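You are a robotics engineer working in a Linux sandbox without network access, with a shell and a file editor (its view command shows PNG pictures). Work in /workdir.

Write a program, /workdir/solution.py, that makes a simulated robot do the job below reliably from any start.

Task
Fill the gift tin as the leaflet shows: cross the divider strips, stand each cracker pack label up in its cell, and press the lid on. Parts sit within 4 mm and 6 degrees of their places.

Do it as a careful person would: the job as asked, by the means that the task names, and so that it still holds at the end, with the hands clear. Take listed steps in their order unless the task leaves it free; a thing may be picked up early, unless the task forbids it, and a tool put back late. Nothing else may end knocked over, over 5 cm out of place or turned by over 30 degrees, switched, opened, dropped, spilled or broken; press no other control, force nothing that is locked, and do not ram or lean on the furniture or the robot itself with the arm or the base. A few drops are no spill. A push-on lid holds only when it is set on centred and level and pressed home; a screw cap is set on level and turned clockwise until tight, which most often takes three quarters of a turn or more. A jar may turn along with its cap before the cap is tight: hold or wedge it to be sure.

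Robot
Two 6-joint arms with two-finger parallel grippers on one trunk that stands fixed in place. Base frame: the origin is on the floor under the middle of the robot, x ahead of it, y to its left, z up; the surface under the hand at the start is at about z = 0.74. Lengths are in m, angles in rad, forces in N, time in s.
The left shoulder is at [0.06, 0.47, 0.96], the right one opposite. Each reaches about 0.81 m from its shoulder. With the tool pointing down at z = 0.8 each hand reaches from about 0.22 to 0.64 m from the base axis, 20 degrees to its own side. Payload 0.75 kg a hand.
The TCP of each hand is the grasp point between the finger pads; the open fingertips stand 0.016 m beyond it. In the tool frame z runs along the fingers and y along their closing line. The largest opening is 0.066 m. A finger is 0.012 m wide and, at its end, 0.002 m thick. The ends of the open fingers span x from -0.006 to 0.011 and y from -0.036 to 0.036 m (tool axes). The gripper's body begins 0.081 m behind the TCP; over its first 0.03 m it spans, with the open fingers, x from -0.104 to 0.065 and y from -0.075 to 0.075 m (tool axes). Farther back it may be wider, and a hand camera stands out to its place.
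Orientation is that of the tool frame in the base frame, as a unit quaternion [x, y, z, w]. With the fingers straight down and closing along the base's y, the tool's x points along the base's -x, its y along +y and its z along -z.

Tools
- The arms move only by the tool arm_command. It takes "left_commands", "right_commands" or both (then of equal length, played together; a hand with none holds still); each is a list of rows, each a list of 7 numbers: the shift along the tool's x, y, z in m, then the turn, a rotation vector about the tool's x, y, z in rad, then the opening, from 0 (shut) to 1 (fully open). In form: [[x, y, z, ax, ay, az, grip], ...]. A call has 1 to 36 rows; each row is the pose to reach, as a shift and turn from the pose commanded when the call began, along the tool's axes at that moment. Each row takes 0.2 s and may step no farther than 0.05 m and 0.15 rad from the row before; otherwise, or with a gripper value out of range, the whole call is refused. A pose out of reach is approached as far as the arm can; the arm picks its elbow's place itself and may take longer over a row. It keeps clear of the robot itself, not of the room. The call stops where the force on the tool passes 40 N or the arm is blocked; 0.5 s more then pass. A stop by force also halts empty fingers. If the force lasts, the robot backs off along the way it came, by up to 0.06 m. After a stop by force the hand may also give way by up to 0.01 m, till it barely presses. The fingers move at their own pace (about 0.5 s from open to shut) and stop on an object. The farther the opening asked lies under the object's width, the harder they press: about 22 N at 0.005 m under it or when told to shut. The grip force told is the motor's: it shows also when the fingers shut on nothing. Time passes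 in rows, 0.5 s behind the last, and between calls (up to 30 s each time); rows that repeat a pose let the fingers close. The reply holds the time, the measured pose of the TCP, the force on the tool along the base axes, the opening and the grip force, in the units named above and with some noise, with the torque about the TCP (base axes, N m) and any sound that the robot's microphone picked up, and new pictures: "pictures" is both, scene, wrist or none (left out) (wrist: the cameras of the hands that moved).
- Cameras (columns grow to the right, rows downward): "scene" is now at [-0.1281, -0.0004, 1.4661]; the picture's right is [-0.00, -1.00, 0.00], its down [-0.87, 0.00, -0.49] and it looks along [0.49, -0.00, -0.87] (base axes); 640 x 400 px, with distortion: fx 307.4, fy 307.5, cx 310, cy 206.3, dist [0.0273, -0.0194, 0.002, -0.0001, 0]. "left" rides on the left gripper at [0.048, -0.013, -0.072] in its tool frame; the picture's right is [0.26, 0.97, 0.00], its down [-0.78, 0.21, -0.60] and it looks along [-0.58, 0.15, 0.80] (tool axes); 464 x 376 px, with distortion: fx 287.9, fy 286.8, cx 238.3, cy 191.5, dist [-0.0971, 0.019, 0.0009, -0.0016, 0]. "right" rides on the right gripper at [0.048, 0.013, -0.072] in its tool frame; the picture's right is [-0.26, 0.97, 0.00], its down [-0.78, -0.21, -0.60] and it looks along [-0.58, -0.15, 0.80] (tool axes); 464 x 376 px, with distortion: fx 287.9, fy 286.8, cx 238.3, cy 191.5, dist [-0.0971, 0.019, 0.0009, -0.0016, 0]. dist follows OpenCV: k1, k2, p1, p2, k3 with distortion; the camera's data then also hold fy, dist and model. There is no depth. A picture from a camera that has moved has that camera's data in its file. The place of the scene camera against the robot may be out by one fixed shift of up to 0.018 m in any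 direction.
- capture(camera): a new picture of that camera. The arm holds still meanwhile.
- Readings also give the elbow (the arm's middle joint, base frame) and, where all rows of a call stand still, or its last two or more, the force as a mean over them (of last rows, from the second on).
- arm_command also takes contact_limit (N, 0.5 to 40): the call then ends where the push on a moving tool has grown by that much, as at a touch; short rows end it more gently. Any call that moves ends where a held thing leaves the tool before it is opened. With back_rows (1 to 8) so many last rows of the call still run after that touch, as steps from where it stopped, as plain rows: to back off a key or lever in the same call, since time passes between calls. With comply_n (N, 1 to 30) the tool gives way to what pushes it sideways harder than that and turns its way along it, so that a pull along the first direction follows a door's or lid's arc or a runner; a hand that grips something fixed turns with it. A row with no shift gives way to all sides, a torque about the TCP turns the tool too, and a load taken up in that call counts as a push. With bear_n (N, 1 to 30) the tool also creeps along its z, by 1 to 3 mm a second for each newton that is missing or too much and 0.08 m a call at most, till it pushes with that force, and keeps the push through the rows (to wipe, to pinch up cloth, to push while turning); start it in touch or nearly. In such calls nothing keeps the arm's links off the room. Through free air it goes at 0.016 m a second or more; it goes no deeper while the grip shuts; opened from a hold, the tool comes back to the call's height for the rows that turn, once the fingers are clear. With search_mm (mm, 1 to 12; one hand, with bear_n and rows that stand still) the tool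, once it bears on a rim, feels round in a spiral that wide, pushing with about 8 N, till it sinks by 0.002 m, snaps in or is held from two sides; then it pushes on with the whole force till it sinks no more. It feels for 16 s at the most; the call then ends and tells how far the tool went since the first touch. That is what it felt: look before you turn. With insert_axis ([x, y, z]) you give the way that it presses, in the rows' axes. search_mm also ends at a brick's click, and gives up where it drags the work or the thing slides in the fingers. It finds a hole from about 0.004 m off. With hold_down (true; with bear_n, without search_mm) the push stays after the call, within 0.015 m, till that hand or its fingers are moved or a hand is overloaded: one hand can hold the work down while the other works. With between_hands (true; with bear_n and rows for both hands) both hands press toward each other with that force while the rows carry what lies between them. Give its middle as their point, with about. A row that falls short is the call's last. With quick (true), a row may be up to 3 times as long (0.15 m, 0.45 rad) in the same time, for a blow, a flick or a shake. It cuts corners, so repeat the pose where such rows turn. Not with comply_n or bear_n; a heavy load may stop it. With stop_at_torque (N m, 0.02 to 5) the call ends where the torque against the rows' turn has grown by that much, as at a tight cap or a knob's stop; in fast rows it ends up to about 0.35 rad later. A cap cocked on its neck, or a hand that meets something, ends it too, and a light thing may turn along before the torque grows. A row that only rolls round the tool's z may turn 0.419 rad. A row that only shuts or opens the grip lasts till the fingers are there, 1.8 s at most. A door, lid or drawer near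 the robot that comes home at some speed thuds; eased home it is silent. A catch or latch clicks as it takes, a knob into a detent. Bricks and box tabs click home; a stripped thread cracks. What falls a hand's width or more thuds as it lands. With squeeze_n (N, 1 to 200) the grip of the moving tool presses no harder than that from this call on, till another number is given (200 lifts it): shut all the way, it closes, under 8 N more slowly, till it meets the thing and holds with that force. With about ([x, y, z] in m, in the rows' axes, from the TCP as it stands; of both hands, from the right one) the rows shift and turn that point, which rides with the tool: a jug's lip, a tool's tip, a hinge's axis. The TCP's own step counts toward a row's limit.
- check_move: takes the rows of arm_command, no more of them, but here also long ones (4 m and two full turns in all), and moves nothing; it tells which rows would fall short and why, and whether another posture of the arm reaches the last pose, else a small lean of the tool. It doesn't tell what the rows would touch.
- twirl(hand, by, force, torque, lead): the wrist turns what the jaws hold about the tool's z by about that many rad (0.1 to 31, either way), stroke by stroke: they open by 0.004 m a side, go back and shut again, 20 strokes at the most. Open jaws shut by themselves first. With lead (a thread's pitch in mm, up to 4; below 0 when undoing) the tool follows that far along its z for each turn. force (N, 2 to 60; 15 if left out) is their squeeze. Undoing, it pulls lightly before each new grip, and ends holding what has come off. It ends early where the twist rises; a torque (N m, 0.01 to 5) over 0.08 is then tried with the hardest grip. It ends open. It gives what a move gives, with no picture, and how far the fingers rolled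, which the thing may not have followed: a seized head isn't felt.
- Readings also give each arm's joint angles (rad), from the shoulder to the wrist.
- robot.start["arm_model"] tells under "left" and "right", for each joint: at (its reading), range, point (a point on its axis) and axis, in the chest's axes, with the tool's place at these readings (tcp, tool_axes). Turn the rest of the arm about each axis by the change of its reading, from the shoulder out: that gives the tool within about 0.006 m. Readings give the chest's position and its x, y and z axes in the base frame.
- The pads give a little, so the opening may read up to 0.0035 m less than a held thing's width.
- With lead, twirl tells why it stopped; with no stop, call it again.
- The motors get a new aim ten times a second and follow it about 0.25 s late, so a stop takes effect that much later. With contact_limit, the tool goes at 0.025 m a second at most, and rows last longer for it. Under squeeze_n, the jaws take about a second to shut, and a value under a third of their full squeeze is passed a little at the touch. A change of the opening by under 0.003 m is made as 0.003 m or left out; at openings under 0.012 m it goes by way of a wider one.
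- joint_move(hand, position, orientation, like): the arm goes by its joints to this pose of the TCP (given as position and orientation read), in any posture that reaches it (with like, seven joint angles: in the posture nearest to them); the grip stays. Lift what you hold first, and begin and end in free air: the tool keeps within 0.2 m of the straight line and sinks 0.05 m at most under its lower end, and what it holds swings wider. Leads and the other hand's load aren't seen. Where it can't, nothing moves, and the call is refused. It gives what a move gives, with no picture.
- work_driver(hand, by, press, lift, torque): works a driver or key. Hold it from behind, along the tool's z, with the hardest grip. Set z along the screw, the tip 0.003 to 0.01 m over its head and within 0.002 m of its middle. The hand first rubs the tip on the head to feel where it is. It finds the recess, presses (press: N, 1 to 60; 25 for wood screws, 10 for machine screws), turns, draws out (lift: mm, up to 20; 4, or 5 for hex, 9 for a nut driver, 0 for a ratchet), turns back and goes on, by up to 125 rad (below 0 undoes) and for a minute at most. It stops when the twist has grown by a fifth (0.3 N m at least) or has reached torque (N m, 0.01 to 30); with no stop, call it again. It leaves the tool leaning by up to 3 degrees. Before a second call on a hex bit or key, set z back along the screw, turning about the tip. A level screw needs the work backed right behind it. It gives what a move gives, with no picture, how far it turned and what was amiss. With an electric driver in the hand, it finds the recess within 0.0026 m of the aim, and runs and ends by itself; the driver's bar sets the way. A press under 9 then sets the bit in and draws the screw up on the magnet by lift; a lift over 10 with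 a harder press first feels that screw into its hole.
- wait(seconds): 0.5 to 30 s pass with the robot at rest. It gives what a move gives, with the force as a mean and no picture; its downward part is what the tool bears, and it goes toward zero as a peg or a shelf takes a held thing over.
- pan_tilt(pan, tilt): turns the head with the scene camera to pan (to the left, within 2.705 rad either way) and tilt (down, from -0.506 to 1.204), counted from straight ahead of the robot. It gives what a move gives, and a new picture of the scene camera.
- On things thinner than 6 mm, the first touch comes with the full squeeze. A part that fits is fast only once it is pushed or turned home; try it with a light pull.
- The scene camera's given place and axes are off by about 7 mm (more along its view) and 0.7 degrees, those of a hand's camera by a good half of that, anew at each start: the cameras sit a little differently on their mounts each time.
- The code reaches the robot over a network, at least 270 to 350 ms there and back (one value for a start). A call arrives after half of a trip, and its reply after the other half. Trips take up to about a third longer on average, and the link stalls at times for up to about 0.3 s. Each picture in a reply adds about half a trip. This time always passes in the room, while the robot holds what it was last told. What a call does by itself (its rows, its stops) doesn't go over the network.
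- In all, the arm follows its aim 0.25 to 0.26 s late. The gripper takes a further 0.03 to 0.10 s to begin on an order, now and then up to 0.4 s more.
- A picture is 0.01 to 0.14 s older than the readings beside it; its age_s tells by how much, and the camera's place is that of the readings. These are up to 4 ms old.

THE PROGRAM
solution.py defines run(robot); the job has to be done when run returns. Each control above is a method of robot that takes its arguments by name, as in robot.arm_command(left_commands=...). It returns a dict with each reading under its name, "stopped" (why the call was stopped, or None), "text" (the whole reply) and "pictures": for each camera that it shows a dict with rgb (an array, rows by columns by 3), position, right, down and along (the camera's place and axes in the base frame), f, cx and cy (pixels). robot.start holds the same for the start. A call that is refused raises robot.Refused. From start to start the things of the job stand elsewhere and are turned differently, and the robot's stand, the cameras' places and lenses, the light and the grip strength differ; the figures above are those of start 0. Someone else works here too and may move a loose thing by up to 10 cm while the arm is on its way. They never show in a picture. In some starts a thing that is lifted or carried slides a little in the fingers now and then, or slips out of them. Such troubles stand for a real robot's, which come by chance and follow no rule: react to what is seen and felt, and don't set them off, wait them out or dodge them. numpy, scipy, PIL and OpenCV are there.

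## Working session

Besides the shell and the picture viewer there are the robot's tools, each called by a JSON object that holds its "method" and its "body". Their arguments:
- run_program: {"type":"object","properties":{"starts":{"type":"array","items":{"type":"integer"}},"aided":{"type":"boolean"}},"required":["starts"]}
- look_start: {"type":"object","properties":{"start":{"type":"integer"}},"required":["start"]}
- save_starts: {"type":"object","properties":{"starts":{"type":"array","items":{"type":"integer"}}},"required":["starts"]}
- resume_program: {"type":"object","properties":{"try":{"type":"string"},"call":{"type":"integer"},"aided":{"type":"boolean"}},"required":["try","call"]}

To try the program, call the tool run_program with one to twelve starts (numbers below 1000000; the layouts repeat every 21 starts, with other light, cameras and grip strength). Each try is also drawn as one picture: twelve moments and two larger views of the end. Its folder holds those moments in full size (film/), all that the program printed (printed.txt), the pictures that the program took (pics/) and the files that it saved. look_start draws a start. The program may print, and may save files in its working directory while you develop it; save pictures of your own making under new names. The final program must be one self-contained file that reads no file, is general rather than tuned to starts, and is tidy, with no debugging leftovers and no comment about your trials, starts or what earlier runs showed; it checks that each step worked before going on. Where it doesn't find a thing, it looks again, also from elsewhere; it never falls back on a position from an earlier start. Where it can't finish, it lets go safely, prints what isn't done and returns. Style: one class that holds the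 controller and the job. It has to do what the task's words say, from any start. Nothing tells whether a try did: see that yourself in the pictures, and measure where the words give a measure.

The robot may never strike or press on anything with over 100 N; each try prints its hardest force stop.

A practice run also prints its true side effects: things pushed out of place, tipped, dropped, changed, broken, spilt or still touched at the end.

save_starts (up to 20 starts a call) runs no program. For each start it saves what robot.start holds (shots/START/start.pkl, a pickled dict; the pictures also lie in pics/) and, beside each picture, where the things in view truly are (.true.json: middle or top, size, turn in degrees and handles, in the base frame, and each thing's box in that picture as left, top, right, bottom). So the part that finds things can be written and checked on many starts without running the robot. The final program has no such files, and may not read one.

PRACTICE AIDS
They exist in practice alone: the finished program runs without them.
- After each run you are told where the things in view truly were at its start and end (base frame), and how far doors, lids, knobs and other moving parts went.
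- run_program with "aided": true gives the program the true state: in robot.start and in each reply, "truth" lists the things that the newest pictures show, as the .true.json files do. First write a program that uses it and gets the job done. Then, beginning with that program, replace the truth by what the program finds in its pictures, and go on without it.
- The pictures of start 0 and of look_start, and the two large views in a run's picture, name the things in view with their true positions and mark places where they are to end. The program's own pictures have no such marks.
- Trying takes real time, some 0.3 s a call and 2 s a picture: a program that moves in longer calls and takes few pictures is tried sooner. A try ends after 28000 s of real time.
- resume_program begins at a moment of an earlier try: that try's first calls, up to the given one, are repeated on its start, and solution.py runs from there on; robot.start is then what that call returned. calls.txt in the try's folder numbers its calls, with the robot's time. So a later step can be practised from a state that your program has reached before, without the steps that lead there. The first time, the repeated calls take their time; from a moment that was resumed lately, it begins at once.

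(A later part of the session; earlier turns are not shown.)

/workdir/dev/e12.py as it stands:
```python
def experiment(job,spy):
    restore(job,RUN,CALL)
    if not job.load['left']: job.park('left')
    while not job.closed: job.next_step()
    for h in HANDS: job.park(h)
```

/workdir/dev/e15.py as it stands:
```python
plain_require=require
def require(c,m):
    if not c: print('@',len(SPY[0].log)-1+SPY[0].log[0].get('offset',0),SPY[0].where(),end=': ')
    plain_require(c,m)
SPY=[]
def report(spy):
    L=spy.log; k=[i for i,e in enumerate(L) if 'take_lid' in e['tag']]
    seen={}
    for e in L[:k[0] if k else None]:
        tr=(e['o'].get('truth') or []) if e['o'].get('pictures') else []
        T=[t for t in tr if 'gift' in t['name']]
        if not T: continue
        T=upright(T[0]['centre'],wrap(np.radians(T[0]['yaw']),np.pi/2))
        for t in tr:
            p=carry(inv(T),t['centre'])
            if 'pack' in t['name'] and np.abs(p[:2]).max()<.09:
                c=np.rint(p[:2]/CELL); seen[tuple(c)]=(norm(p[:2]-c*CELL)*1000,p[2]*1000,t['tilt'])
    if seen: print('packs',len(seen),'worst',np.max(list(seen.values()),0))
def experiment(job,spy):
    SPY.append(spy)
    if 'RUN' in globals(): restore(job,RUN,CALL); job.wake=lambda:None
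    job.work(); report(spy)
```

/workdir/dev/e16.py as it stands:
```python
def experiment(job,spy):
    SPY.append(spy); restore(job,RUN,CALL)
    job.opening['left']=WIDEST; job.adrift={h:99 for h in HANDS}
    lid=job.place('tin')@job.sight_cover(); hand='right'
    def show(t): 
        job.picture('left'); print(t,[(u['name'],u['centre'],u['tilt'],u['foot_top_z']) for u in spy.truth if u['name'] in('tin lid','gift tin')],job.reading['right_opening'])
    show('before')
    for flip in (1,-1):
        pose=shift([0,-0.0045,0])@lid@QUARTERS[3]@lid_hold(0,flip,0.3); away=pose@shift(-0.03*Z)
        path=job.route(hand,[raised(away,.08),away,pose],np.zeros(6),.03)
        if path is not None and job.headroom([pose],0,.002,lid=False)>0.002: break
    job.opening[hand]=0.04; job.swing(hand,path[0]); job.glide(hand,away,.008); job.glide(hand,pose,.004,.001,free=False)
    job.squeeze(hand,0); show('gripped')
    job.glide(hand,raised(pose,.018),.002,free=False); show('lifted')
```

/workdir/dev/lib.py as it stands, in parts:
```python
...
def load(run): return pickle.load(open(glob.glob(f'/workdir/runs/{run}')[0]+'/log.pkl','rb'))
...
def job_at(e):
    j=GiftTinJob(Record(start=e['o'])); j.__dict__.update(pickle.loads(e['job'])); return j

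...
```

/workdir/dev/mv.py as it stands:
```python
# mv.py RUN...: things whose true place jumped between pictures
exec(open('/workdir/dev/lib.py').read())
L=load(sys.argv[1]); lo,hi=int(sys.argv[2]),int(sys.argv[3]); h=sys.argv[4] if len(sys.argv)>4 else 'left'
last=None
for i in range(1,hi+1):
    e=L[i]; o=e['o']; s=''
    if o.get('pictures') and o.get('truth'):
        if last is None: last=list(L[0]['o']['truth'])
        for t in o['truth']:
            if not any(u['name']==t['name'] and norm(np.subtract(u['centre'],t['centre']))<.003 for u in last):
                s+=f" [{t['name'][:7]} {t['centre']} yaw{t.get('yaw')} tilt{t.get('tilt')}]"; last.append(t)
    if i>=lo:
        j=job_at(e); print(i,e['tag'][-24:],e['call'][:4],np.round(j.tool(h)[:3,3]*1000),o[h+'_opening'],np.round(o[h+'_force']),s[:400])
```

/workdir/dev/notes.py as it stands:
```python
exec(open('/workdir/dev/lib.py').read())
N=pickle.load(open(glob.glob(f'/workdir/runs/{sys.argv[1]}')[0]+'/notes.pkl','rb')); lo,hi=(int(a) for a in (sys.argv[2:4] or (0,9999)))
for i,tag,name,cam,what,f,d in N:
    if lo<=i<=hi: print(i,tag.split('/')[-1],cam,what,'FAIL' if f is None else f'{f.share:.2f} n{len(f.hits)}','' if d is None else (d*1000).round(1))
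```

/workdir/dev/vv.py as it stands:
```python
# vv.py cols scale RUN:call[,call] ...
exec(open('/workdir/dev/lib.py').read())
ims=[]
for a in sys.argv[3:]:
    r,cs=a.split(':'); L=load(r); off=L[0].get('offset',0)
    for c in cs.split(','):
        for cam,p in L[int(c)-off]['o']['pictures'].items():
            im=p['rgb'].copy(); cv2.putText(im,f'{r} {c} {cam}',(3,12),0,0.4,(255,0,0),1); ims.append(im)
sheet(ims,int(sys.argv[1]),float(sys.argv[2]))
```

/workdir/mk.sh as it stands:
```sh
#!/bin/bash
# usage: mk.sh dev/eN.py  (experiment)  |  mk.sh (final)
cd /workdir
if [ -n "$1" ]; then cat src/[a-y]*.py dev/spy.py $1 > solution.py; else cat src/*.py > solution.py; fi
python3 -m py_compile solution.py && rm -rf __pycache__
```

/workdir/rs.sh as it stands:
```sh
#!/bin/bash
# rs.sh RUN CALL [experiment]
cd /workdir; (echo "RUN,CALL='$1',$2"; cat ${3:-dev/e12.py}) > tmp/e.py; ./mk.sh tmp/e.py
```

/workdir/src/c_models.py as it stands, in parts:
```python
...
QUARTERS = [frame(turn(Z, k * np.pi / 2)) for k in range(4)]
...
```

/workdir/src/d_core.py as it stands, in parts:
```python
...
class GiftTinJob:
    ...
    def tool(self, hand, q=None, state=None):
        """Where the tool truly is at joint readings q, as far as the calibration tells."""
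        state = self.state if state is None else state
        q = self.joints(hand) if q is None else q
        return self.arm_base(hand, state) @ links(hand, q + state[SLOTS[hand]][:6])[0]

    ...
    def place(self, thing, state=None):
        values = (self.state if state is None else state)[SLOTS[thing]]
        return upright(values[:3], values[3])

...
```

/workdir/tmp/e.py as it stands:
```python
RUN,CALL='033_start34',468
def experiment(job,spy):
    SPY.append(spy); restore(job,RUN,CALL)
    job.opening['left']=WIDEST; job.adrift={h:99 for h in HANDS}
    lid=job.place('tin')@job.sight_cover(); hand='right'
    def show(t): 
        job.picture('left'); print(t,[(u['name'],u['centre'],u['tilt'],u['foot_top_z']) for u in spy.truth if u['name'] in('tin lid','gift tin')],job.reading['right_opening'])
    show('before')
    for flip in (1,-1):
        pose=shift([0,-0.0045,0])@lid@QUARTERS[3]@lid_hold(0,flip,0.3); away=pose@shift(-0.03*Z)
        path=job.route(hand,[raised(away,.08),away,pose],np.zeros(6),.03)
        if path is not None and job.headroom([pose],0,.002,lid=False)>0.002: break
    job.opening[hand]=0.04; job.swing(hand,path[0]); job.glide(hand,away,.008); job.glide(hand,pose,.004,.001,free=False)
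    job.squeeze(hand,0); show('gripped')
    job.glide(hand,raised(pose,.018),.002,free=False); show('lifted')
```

{"method": "resume_program", "body": {"try": "033_start34", "call": 468, "aided": true}}

```text
start 34: the program ran to its end; ended at 1420 s after 0 calls; force stops 0; side effects: none; picture: runs/034_start34/film.png
truly, at the start (base frame, m): gift tin middle [0.467, 0.016, 0.772], turned -88.0 degrees; divider strip middle [0.506, -0.122, 0.765], turned 0.0 degrees; divider strip middle [0.506, -0.156, 0.765], turned 0.0 degrees; divider strip middle [0.506, -0.19, 0.765], turned 0.0 degrees; divider strip middle [0.506, -0.224, 0.765], turned 0.0 degrees; seaweed cracker pack middle [0.569, 0.248, 0.767], turned -2.0 degrees; soy cracker pack middle [0.726, 0.283, 0.767], turned 79.0 degrees; soy cracker pack middle [0.381, 0.422, 0.767], turned -30.0 degrees; soy cracker pack middle [0.24, 0.081, 0.767], turned 91.0 degrees; seaweed cracker pack middle [0.469, 0.183, 0.767], turned -19.0 degrees; shrimp cracker pack middle [0.511, 0.377, 0.767], turned 44.0 degrees; seaweed cracker pack middle [0.364, 0.247, 0.767], turned 49.0 degrees; seaweed cracker pack middle [0.479, 0.272, 0.767], turned 104.0 degrees; soy cracker pack middle [0.627, 0.388, 0.767], turned 173.0 degrees; tin lid middle [0.389, -0.347, 0.794], turned -88.0 degrees; strip rack middle [0.506, -0.173, 0.749], turned -90.0 degrees
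truly, at the end (base frame, m): gift tin middle [0.293, 0.005, 0.772], turned -95.0 degrees; seaweed cracker pack middle [0.235, 0.01, 0.771], turned -163.0 degrees; soy cracker pack middle [0.24, 0.069, 0.771], turned -123.0 degrees; soy cracker pack middle [0.349, -0.058, 0.771], turned -71.0 degrees; seaweed cracker pack middle [0.35, 0.0, 0.771], turned -11.0 degrees; shrimp cracker pack middle [0.292, 0.005, 0.771], turned -16.0 degrees; seaweed cracker pack middle [0.288, -0.054, 0.771], turned -14.0 degrees; seaweed cracker pack middle [0.298, 0.062, 0.771], turned -168.0 degrees; soy cracker pack middle [0.357, 0.059, 0.771], turned 42.0 degrees; tin lid middle [0.293, 0.004, 0.8], turned -95.0 degrees; strip rack middle [0.506, -0.174, 0.749], turned -90.0 degrees; lid block middle [0.389, -0.347, 0.77], turned -88.0 degrees
Traceback (most recent call last):
NameError: name 'SPY' is not defined. Did you mean: 'Spy'?

calls 1 pics 0
```

```bash
cd /workdir && cat dev/e15.py dev/e16.py > tmp/e16.py && ./rs.sh 033_start34 468 tmp/e16.py
```

```text
(no output)
```

{"method": "resume_program", "body": {"try": "033_start34", "call": 468, "aided": true}}

```text
start 34: the program ran to its end; ended at 1457 s after 15 calls; force stops 0; side effects: tin lid is still touched; picture: runs/035_start34/film.png
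truly, at the start (base frame, m): gift tin middle [0.467, 0.016, 0.772], turned -88.0 degrees; divider strip middle [0.506, -0.122, 0.765], turned 0.0 degrees; divider strip middle [0.506, -0.156, 0.765], turned 0.0 degrees; divider strip middle [0.506, -0.19, 0.765], turned 0.0 degrees; divider strip middle [0.506, -0.224, 0.765], turned 0.0 degrees; seaweed cracker pack middle [0.569, 0.248, 0.767], turned -2.0 degrees; soy cracker pack middle [0.726, 0.283, 0.767], turned 79.0 degrees; soy cracker pack middle [0.381, 0.422, 0.767], turned -30.0 degrees; soy cracker pack middle [0.24, 0.081, 0.767], turned 91.0 degrees; seaweed cracker pack middle [0.469, 0.183, 0.767], turned -19.0 degrees; shrimp cracker pack middle [0.511, 0.377, 0.767], turned 44.0 degrees; seaweed cracker pack middle [0.364, 0.247, 0.767], turned 49.0 degrees; seaweed cracker pack middle [0.479, 0.272, 0.767], turned 104.0 degrees; soy cracker pack middle [0.627, 0.388, 0.767], turned 173.0 degrees; tin lid middle [0.389, -0.347, 0.794], turned -88.0 degrees; strip rack middle [0.506, -0.173, 0.749], turned -90.0 degrees
truly, at the end (base frame, m): gift tin middle [0.291, 0.002, 0.779], turned -95.0 degrees; tin lid middle [0.291, 0.004, 0.807], turned -95.0 degrees; strip rack middle [0.506, -0.174, 0.749], turned -90.0 degrees; lid block middle [0.389, -0.347, 0.77], turned -88.0 degrees; leaflet middle [0.767, 0.013, 0.873], turned -97.0 degrees
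before [('gift tin', [0.293, 0.005, 0.772], 0, [0.74, 0.804]), ('tin lid', [0.293, 0.004, 0.8], 0, [0.791, 0.808])] 0.0262
gripped [('gift tin', [0.293, 0.005, 0.772], 0, [0.74, 0.804]), ('tin lid', [0.293, 0.004, 0.8], 0, [0.791, 0.808])] 0.0167
lifted [('gift tin', [0.291, 0.002, 0.779], 4, [0.74, 0.818]), ('tin lid', [0.291, 0.004, 0.807], 4, [0.791, 0.822])] 0.0163
calls 16 pics 4
```

```bash
cd /workdir && python3 dev/mv.py 033_start47 420 442 right | cut -c1-200; python3 dev/notes.py 033_start47 420 442; python3 dev/mv.py 033_start17 318 330 right | cut -c1-200;  python3 dev/mv.py 033_start19 335 347 left | cut -c1-200; python3 dev/vv.py 2 1 033_start47:424,431,433 033_start17:321
```

```text
420 next_step/park/swing arm_ [ 300. -470. 1052.] 0.066 [-0.  0.  0.] 
421 park/swing/jump join [ 300. -470. 1052.] 0.066 [ 0.  0. -0.] 
422 next_step/take_lid/swing arm_ [ 354. -390.  953.] 0.066 [-4. -2. -2.] 
423 next_step/take_lid capt [ 354. -390.  953.] 0.066 [-4. -2. -2.] 
424 next_step/take_lid/swing arm_ [ 444. -505.  887.] 0.066 [ 6. -3. -3.] 
425 next_step/take_lid capt [ 444. -505.  887.] 0.066 [ 6. -3. -3.] 
426 next_step/take_lid/glide arm_ [ 446. -499.  805.] 0.045 [ 4. -1. -4.] 
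427 next_step/take_lid/glide arm_ [ 440. -474.  798.] 0.045 [ 1. -1. -2.] 
428 take_lid/grasp/squeeze arm_ [ 440. -474.  800.] 0.0195 [-3.  1.  1.] 
429 next_step/take_lid/glide arm_ [ 440. -472.  830.] 0.0159 [ 2. -0. -1.] 
430 next_step/take_lid/glide arm_ [ 439. -472.  895.] 0.0132 [-1. -1. -2.] 
431 next_step/lay_lid capt [ 439. -472.  895.] 0.0132 [-1. -1. -2.]  [tin lid [0.399, -0.406, 0.842] yaw-59.0 tilt35]
432 draw_both/withdraw/glide arm_ [ 440. -472.  942.] 0.0117 [ 2. -0. -3.] 
433 withdraw/park/swing arm_ [ 301. -471. 1050.] 0.0117 [ 1. -1. -2.] 
434 look_over capt [ 301. -471. 1050.] 0.0117 [ 1. -1. -2.]  [tin lid [0.275, -0.515, 0.974] yaw61.0 tilt118] [lid blo [0.4, -0.408, 0.77] yaw-63.0 tilt0]
435 spot/overviews/swing arm_ [ 301. -471. 1051.] 0.0117 [ 0. -1. -2.] 
436 look_over/spot/overviews capt [ 301. -471. 1051.] 0.0117 [ 0. -1. -2.] 
437 overviews/park/swing arm_ [ 301. -471. 1051.] 0.0117 [ 0.  0. -1.] 
438 spot/overviews/swing arm_ [ 302. -471. 1051.] 0.0117 [ 0.  0. -1.] 
439 look_over/spot/overviews capt [ 302. -471. 1051.] 0.0117 [ 0.  0. -1.] 
440 overviews/park/swing arm_ [ 302. -471. 1051.] 0.0117 [ 1.  0. -0.] 
441 aw_both/withdraw/squeeze arm_ [ 302. -471. 1051.] 0.0237 [ 3. -0.  2.] 
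442 look_over capt [ 302. -471. 1051.] 0.0237 [ 3. -0.  2.]  [tin lid [0.795, -1.288, 0.064] yaw-105.0 tilt167]
423 take_lid right lid 1.00 n107 
425 take_lid right lid 0.96 n75 
431 lay_lid scene right 0.93 n120 [   6.3   -3.8  -19.2  -49.8 -278.7  -11.5]
434 look_over scene tin FAIL 
434 look_over scene tin FAIL 
434 look_over scene tin FAIL 
440 swing left tin FAIL 
440 swing left tin FAIL 
440 swing left tin FAIL 
318 take_pack/swing/jump join [ 308. -151.  883.] 0.0658 [ 3.  4. -2.] 
319 _step/set_pack/take_pack capt [ 308. -151.  883.] 0.0658 [ 3.  4. -2.]  [seaweed [0.307, -0.149, 0.767] yaw130.0 tilt0]
320 set_pack/take_pack/glide arm_ [ 310. -147.  821.] 0.0658 [-1.  0. -1.] 
321 _step/set_pack/take_pack capt [ 310. -147.  821.] 0.0658 [-1.  0. -1.] 
322 set_pack/take_pack/glide arm_ [ 311. -148.  799.] 0.0658 [ 3.  4. -3.] 
323 take_pack/grasp/squeeze arm_ [ 311. -148.  799.] 0.0473 [ 4.  3. -1.] 
324 set_pack/take_pack/glide arm_ [ 311. -148.  844.] 0.008 [-3. -4. -1.] 
325 aw_both/withdraw/squeeze arm_ [ 310. -147.  845.] 0.0199 [-1.  0.  2.] 
326 draw_both/withdraw/glide arm_ [ 312. -144.  853.] 0.0199 [ 2.  4. -2.] 
327 withdraw/park/swing arm_ [ 304. -472. 1051.] 0.0658 [-1.  1.  0.] 
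328 park/swing/jump join [ 304. -473. 1051.] 0.0658 [-5. -1. -4.] 
329 look_over capt [ 304. -473. 1051.] 0.0658 [-5. -1. -4.] 
330 ook_over/study_tin/swing arm_ [ 305. -473. 1052.] 0.0658 [-4. -0. -3.] 
335 set_pack/take_pack/swing arm_ [557. 168. 884.] 0.0661 [-3.  2. -2.] 
336 _step/set_pack/take_pack capt [557. 168. 884.] 0.0661 [-3.  2. -2.] 
337 set_pack/take_pack/glide arm_ [554. 162. 819.] 0.0661 [-8.  5. -2.] 
338 _step/set_pack/take_pack capt [554. 162. 819.] 0.0661 [-8.  5. -2.] 
339 set_pack/take_pack/glide arm_ [555. 161. 799.] 0.0661 [ 6. -4. -0.] 
340 take_pack/grasp/squeeze arm_ [555. 162. 799.] 0.0481 [ 8. -5.  0.] 
341 set_pack/take_pack/glide arm_ [554. 163. 849.] 0.0272 [-12.   6.  -2.] 
342 aw_both/withdraw/squeeze arm_ [554. 163. 848.] 0.0391 [ 4. -2.  0.] 
343 withdraw/park/swing arm_ [ 306.  468. 1052.] 0.0661 [ 6. -0.  3.] 
344 park/swing/jump join [ 306.  468. 1049.] 0.0661 [-6.  0. -6.] 
345 look_over capt [ 306.  468. 1049.] 0.0661 [-6.  0. -6.] 
346 ook_over/study_tin/swing arm_ [292.  20. 913.] 0.0661 [-1.  0. -2.] 
347 look_over/study_tin capt [292.  20. 913.] 0.0661 [-1.  0. -2.] 
```

View /workdir/tmp/a.png

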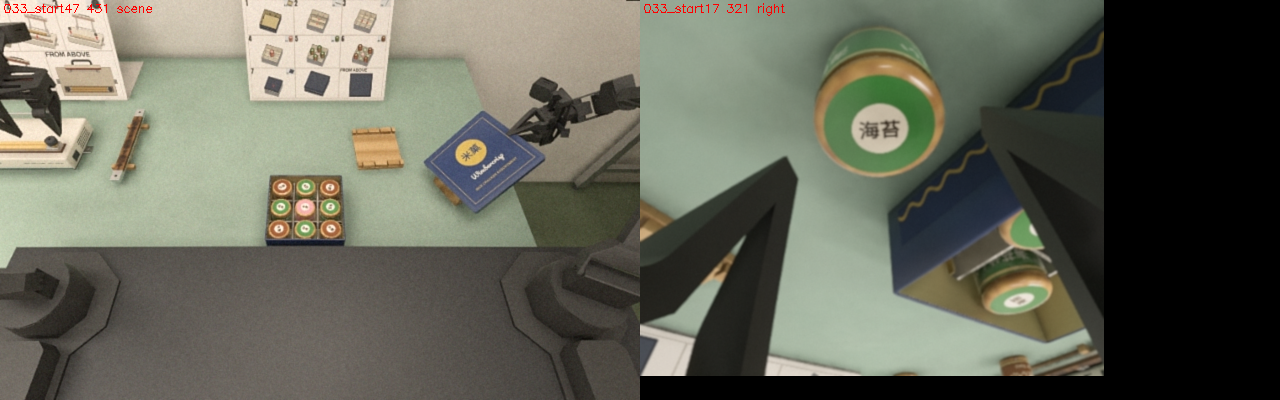

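```bash
cd /workdir && cat > tmp/t.py <<'E'
exec(open('/workdir/dev/lib.py').read())
import os
for r in sorted(os.listdir('/workdir/runs')):
    if r[:3] not in ('030','031','033'): continue
    L=load(r); k=[i for i,e in enumerate(L) if e['tag'].endswith('take_lid/grasp/squeeze')]
    if not k: continue
    k=k[0]; j=job_at(L[k]); T=j.tool('right'); H=inv(j.place('lid'))@T
    q=max(QUARTERS,key=lambda q:q[:3,0]@H[:3,3]); H=inv(q)@H
    tr=[t for t in L[k+3]['o']['truth'] if t['name']=='tin lid'] if L[k+3]['o'].get('pictures') else []
    print(r,[L[i]['o']['right_opening'] for i in range(k,k+8)],'slant %.2f pitch %.2f flip %d'%(np.arctan2(-H[1,2],-H[0,2]),np.arcsin(-H[2,2]),np.sign(H[2,1])),(H[:3,3]*1000).round(1),[t['tilt'] for t in tr],L[k]['o']['right_grasp_force'])
E
python3 tmp/t.py
```

```text
030_start0 [0.019, 0.0167, 0.0163, 0.0163, 0.0163, 0.0163, 0.0163, 0.0163] slant -0.00 pitch 0.30 flip 1 [98.7  0.2 -4.6] [17] 21.6
030_start1 [0.0191, 0.0166, 0.0162, 0.0162, 0.0162, 0.0162, 0.0161, 0.0161] slant -0.00 pitch 0.30 flip 1 [98.4  0.1 -5.4] [17] 31.2
030_start2 [0.0187, 0.0165, 0.0165, 0.0165, 0.0165, 0.0165, 0.0165, 0.0165] slant 0.59 pitch 0.30 flip 1 [97.2  4.  -3.7] [16] 29.8
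030_start3 [0.0208, 0.0176, 0.0162, 0.0162, 0.0162, 0.0162, 0.0162, 0.0162] slant 0.00 pitch 0.45 flip -1 [96.5 -0.6 -2.1] [26] 32.6
030_start7 [0.0191, 0.0166, 0.0163, 0.0163, 0.0163, 0.0163, 0.0163, 0.0163] slant 0.60 pitch 0.30 flip 1 [97.4  2.5 -3.4] [17] 29.7
031_start11 [0.0184, 0.0166, 0.0162, 0.0162, 0.0162, 0.0162, 0.0162, 0.0162] slant -0.00 pitch 0.29 flip 1 [98.1  0.7 -2.1] [18] 32.7
031_start12 [0.0189, 0.0168, 0.0165, 0.0165, 0.0165, 0.0165, 0.0165, 0.0165] slant -0.00 pitch 0.29 flip 1 [98.1  0.1 -3.7] [17] 19.6
031_start14 [0.0192, 0.0166, 0.0163, 0.0163, 0.0163, 0.0163, 0.0163, 0.0163] slant 0.60 pitch 0.30 flip 1 [97.   4.1 -4.3] [17] 21.0
031_start15 [0.0189, 0.0166, 0.0163, 0.0163, 0.0163, 0.0163, 0.0163, 0.0163] slant 0.00 pitch 0.30 flip 1 [99.4  0.8 -4.6] [17] 21.4
031_start16 [0.0186, 0.0165, 0.0162, 0.0162, 0.0162, 0.0162, 0.0162, 0.0162] slant -0.00 pitch 0.30 flip 1 [98.3  0.6 -3.6] [18] 33.0
031_start8 [0.0186, 0.0166, 0.016, 0.016, 0.016, 0.016, 0.016, 0.016] slant -0.00 pitch 0.30 flip 1 [99.1  0.5 -4.3] [17] 33.3
031_start9 [0.0186, 0.0165, 0.0162, 0.0162, 0.0162, 0.0162, 0.0162, 0.0162] slant 0.00 pitch 0.30 flip 1 [98.5 -0.2 -4. ] [17] 33.0
033_start17 [0.0182, 0.0164, 0.0161, 0.0161, 0.0161, 0.0161, 0.0161, 0.0161] slant -0.01 pitch 0.30 flip 1 [100.    0.1  -4. ] [17] 29.9
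033_start19 [0.0182, 0.0164, 0.016, 0.016, 0.016, 0.016, 0.016, 0.016] slant -0.01 pitch 0.30 flip -1 [99.4  0.9 -4.2] [18] 33.0
033_start20 [0.0187, 0.0163, 0.016, 0.016, 0.016, 0.016, 0.016, 0.016] slant -0.00 pitch 0.30 flip 1 [98.1  0.3 -3.5] [18] 33.3
033_start25 [0.0185, 0.0165, 0.016, 0.016, 0.016, 0.016, 0.016, 0.016] slant 0.00 pitch 0.30 flip -1 [98.5 -0.9 -4.6] [18] 33.2
033_start27 [0.0191, 0.0168, 0.0162, 0.0162, 0.0162, 0.0162, 0.0162, 0.0162] slant -0.30 pitch 0.30 flip 1 [99.2 -1.5 -3.9] [16] 32.6
033_start34 [0.019, 0.0167, 0.0163, 0.0163, 0.0163, 0.0163, 0.0163, 0.0163] slant 0.00 pitch 0.30 flip 1 [98.7 -0.  -4.2] [17] 23.9
033_start47 [0.0195, 0.0159, 0.0132, 0.0132, 0.0117, 0.0117, 0.0117, 0.0117] slant -0.30 pitch 0.30 flip 1 [97.7 -1.9 -3.1] [35] 33.1
```

```bash
cd /workdir && cat > dev/slides.py <<'E'
exec(open('/workdir/dev/lib.py').read())
import os
for r in sorted(os.listdir('/workdir/runs')):
    if r[:3] not in sys.argv[1:]: continue
    N=pickle.load(open(f'/workdir/runs/{r}/notes.pkl','rb')); out=[]
    for i,tag,name,cam,what,f,d in N:
        if name=='see_load' and (f is None or norm(d[:3])>.0035 or norm(d[3:])>.06) and 'lay_lid' not in tag: out.append(f"{i}{'P' if 'pack' in tag else 'S'}"+('FAIL' if f is None else f"({d[0]*1000:.0f},{d[2]*1000:.0f},{np.degrees(d[4]):.0f}°)"))
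    L=load(r); left=[(i,e['tag'].split('/')[-2]) for i,e in enumerate(L) if 'left the tool' in (e['o'].get('stopped') or '') and e.get('call')!='capture']
    print(r,' '.join(out),left)
E
python3 dev/slides.py 029 030 031 033
```

```text
029_start0 80S(-7,-3,1°) 83SFAIL 91SFAIL 98SFAIL 105SFAIL 111SFAIL 117SFAIL 130S(5,-6,-9°) 133SFAIL 143SFAIL 152SFAIL 165S(-4,7,-13°) 172SFAIL 199S(-1,-4,-1°) 202SFAIL 228S(-3,-2,0°) 231SFAIL 260S(-3,-2,-0°) 264SFAIL 362PFAIL [(310, 'take_pack')]
029_start1 75SFAIL 88SFAIL 101SFAIL 114SFAIL 127SFAIL []
029_start2 75SFAIL 84SFAIL 90SFAIL 96SFAIL 102SFAIL 109SFAIL 122S(-2,1,17°) 125SFAIL 161SFAIL 189SFAIL []
029_start3 32SFAIL 57S(-4,1,0°) []
030_start0 148SFAIL 174S(1,-1,5°) 179SFAIL 212S(14,-0,0°) 216SFAIL 247SFAIL 247SFAIL 249SFAIL 249S(12,-1,-0°) 252SFAIL [(22, 'take_pack')]
030_start1 78SFAIL 112SFAIL 144SFAIL 172S(-4,-1,1°) 177SFAIL []
030_start2 109SFAIL 136S(-5,-0,-0°) 168S(-4,0,0°) []
030_start3 29S(5,0,-0°) 32SFAIL []
030_start7 163SFAIL 173SFAIL 203SFAIL 237S(-4,0,0°) 241SFAIL 264P(0,-6,0°) 282P(-1,4,0°) []
030_start8 35SFAIL 63S(-1,-5,-2°) []
031_start10 88S(-1,-5,-0°) 290P(0,-4,-0°) []
031_start11 175S(-4,0,0°) []
031_start12 96S(-2,-4,0°) 158S(-4,-2,1°) 356P(0,-4,-1°) []
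031_start14 158S(-4,-3,-0°) [(245, 'lower_pack')]
031_start15 283S(-5,-2,0°) 319S(-8,-0,-0°) 353S(-9,1,-0°) 398S(-4,-1,0°) []
031_start16  []
031_start8 90S(-4,0,-0°) []
031_start9 90S(-4,-1,0°) 167S(-5,-3,-0°) []
033_start10  []
033_start17  [(324, 'take_pack')]
033_start18 58S(-6,1,-0°) 94S(-4,0,-1°) 161S(-4,-0,-1°) []
033_start19 137S(-4,-2,-0°) 405P(-0,-7,0°) [(341, 'take_pack')]
033_start20 98S(-4,-0,-0°) 164S(-4,0,-0°) 196S(-4,0,-0°) []
033_start25  []
033_start27  []
033_start34 73SFAIL 73SFAIL 74SFAIL 74SFAIL 94S(3,1,3°) []
033_start36 97S(-4,2,-0°) []
033_start47 125S(-5,1,-0°) []
```

```bash
cd /workdir; ls; wc -l src/*; cat mk.sh rs.sh tmp/ed.py; cat dev/e15.py
```

```text
bak
dev
mk.sh
pics
rs.sh
runs
shots
solution.py
src
start0
tmp
  205 src/a_geometry.py
  170 src/b_vision.py
  162 src/c_models.py
  111 src/c_survey.py
  341 src/d_core.py
  245 src/e_plan.py
  510 src/f_job.py
   64 src/g_work.py
    4 src/z_run.py
 1812 total
#!/bin/bash
# usage: mk.sh dev/eN.py  (experiment)  |  mk.sh (final)
cd /workdir
if [ -n "$1" ]; then cat src/[a-y]*.py dev/spy.py $1 > solution.py; else cat src/*.py > solution.py; fi
python3 -m py_compile solution.py && rm -rf __pycache__
#!/bin/bash
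# rs.sh RUN CALL [experiment]
cd /workdir; (echo "RUN,CALL='$1',$2"; cat ${3:-dev/e12.py}) > tmp/e.py; ./mk.sh tmp/e.py
import glob,re
def _files(): return sorted(glob.glob('/workdir/src/*.py'))
def sub(a,b,n=1):
    hits=[(p,open(p).read()) for p in _files() if a in open(p).read()]; c=sum(s.count(a) for _,s in hits)
    if c==0 or (n and c!=n): print('SUB FAILED',c,repr(a[:90])); return
    for p,s in hits: open(p,'w').write(s.replace(a,b))
def method(name,new):
    hits=[(p,s) for p in _files() for s in [open(p).read()] if re.search(r'^ {0,4}def '+name+r'\(',s,re.M)]
    if len(hits)!=1: print('METHOD FAILED',name,len(hits)); return
    p,s=hits[0]; i=re.search(r'^ {0,4}def '+name+r'\(',s,re.M).start(); ind=len(s[i:])-len(s[i:].lstrip(' ')); lines=s[i:].split('\n'); k=1
    while k<len(lines) and (not lines[k].strip() or len(lines[k])-len(lines[k].lstrip(' '))>ind): k+=1
    while not lines[k-1].strip(): k-=1
    rest='\n'.join(lines[k:])
    open(p,'w').write(s[:i]+(new.strip('\n')+'\n'+rest if new.strip() else rest.lstrip('\n')))
plain_require=require
def require(c,m):
    if not c: print('@',len(SPY[0].log)-1+SPY[0].log[0].get('offset',0),SPY[0].where(),end=': ')
    plain_require(c,m)
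SPY=[]
def report(spy):
    L=spy.log; k=[i for i,e in enumerate(L) if 'take_lid' in e['tag']]
    seen={}
    for e in L[:k[0] if k else None]:
        tr=(e['o'].get('truth') or []) if e['o'].get('pictures') else []
        T=[t for t in tr if 'gift' in t['name']]
        if not T: continue
        T=upright(T[0]['centre'],wrap(np.radians(T[0]['yaw']),np.pi/2))
        for t in tr:
            p=carry(inv(T),t['centre'])
            if 'pack' in t['name'] and np.abs(p[:2]).max()<.09:
                c=np.rint(p[:2]/CELL); seen[tuple(c)]=(norm(p[:2]-c*CELL)*1000,p[2]*1000,t['tilt'])
    if seen: print('packs',len(seen),'worst',np.max(list(seen.values()),0))
def experiment(job,spy):
    SPY.append(spy)
    if 'RUN' in globals(): restore(job,RUN,CALL); job.wake=lambda:None
    job.work(); report(spy)
```

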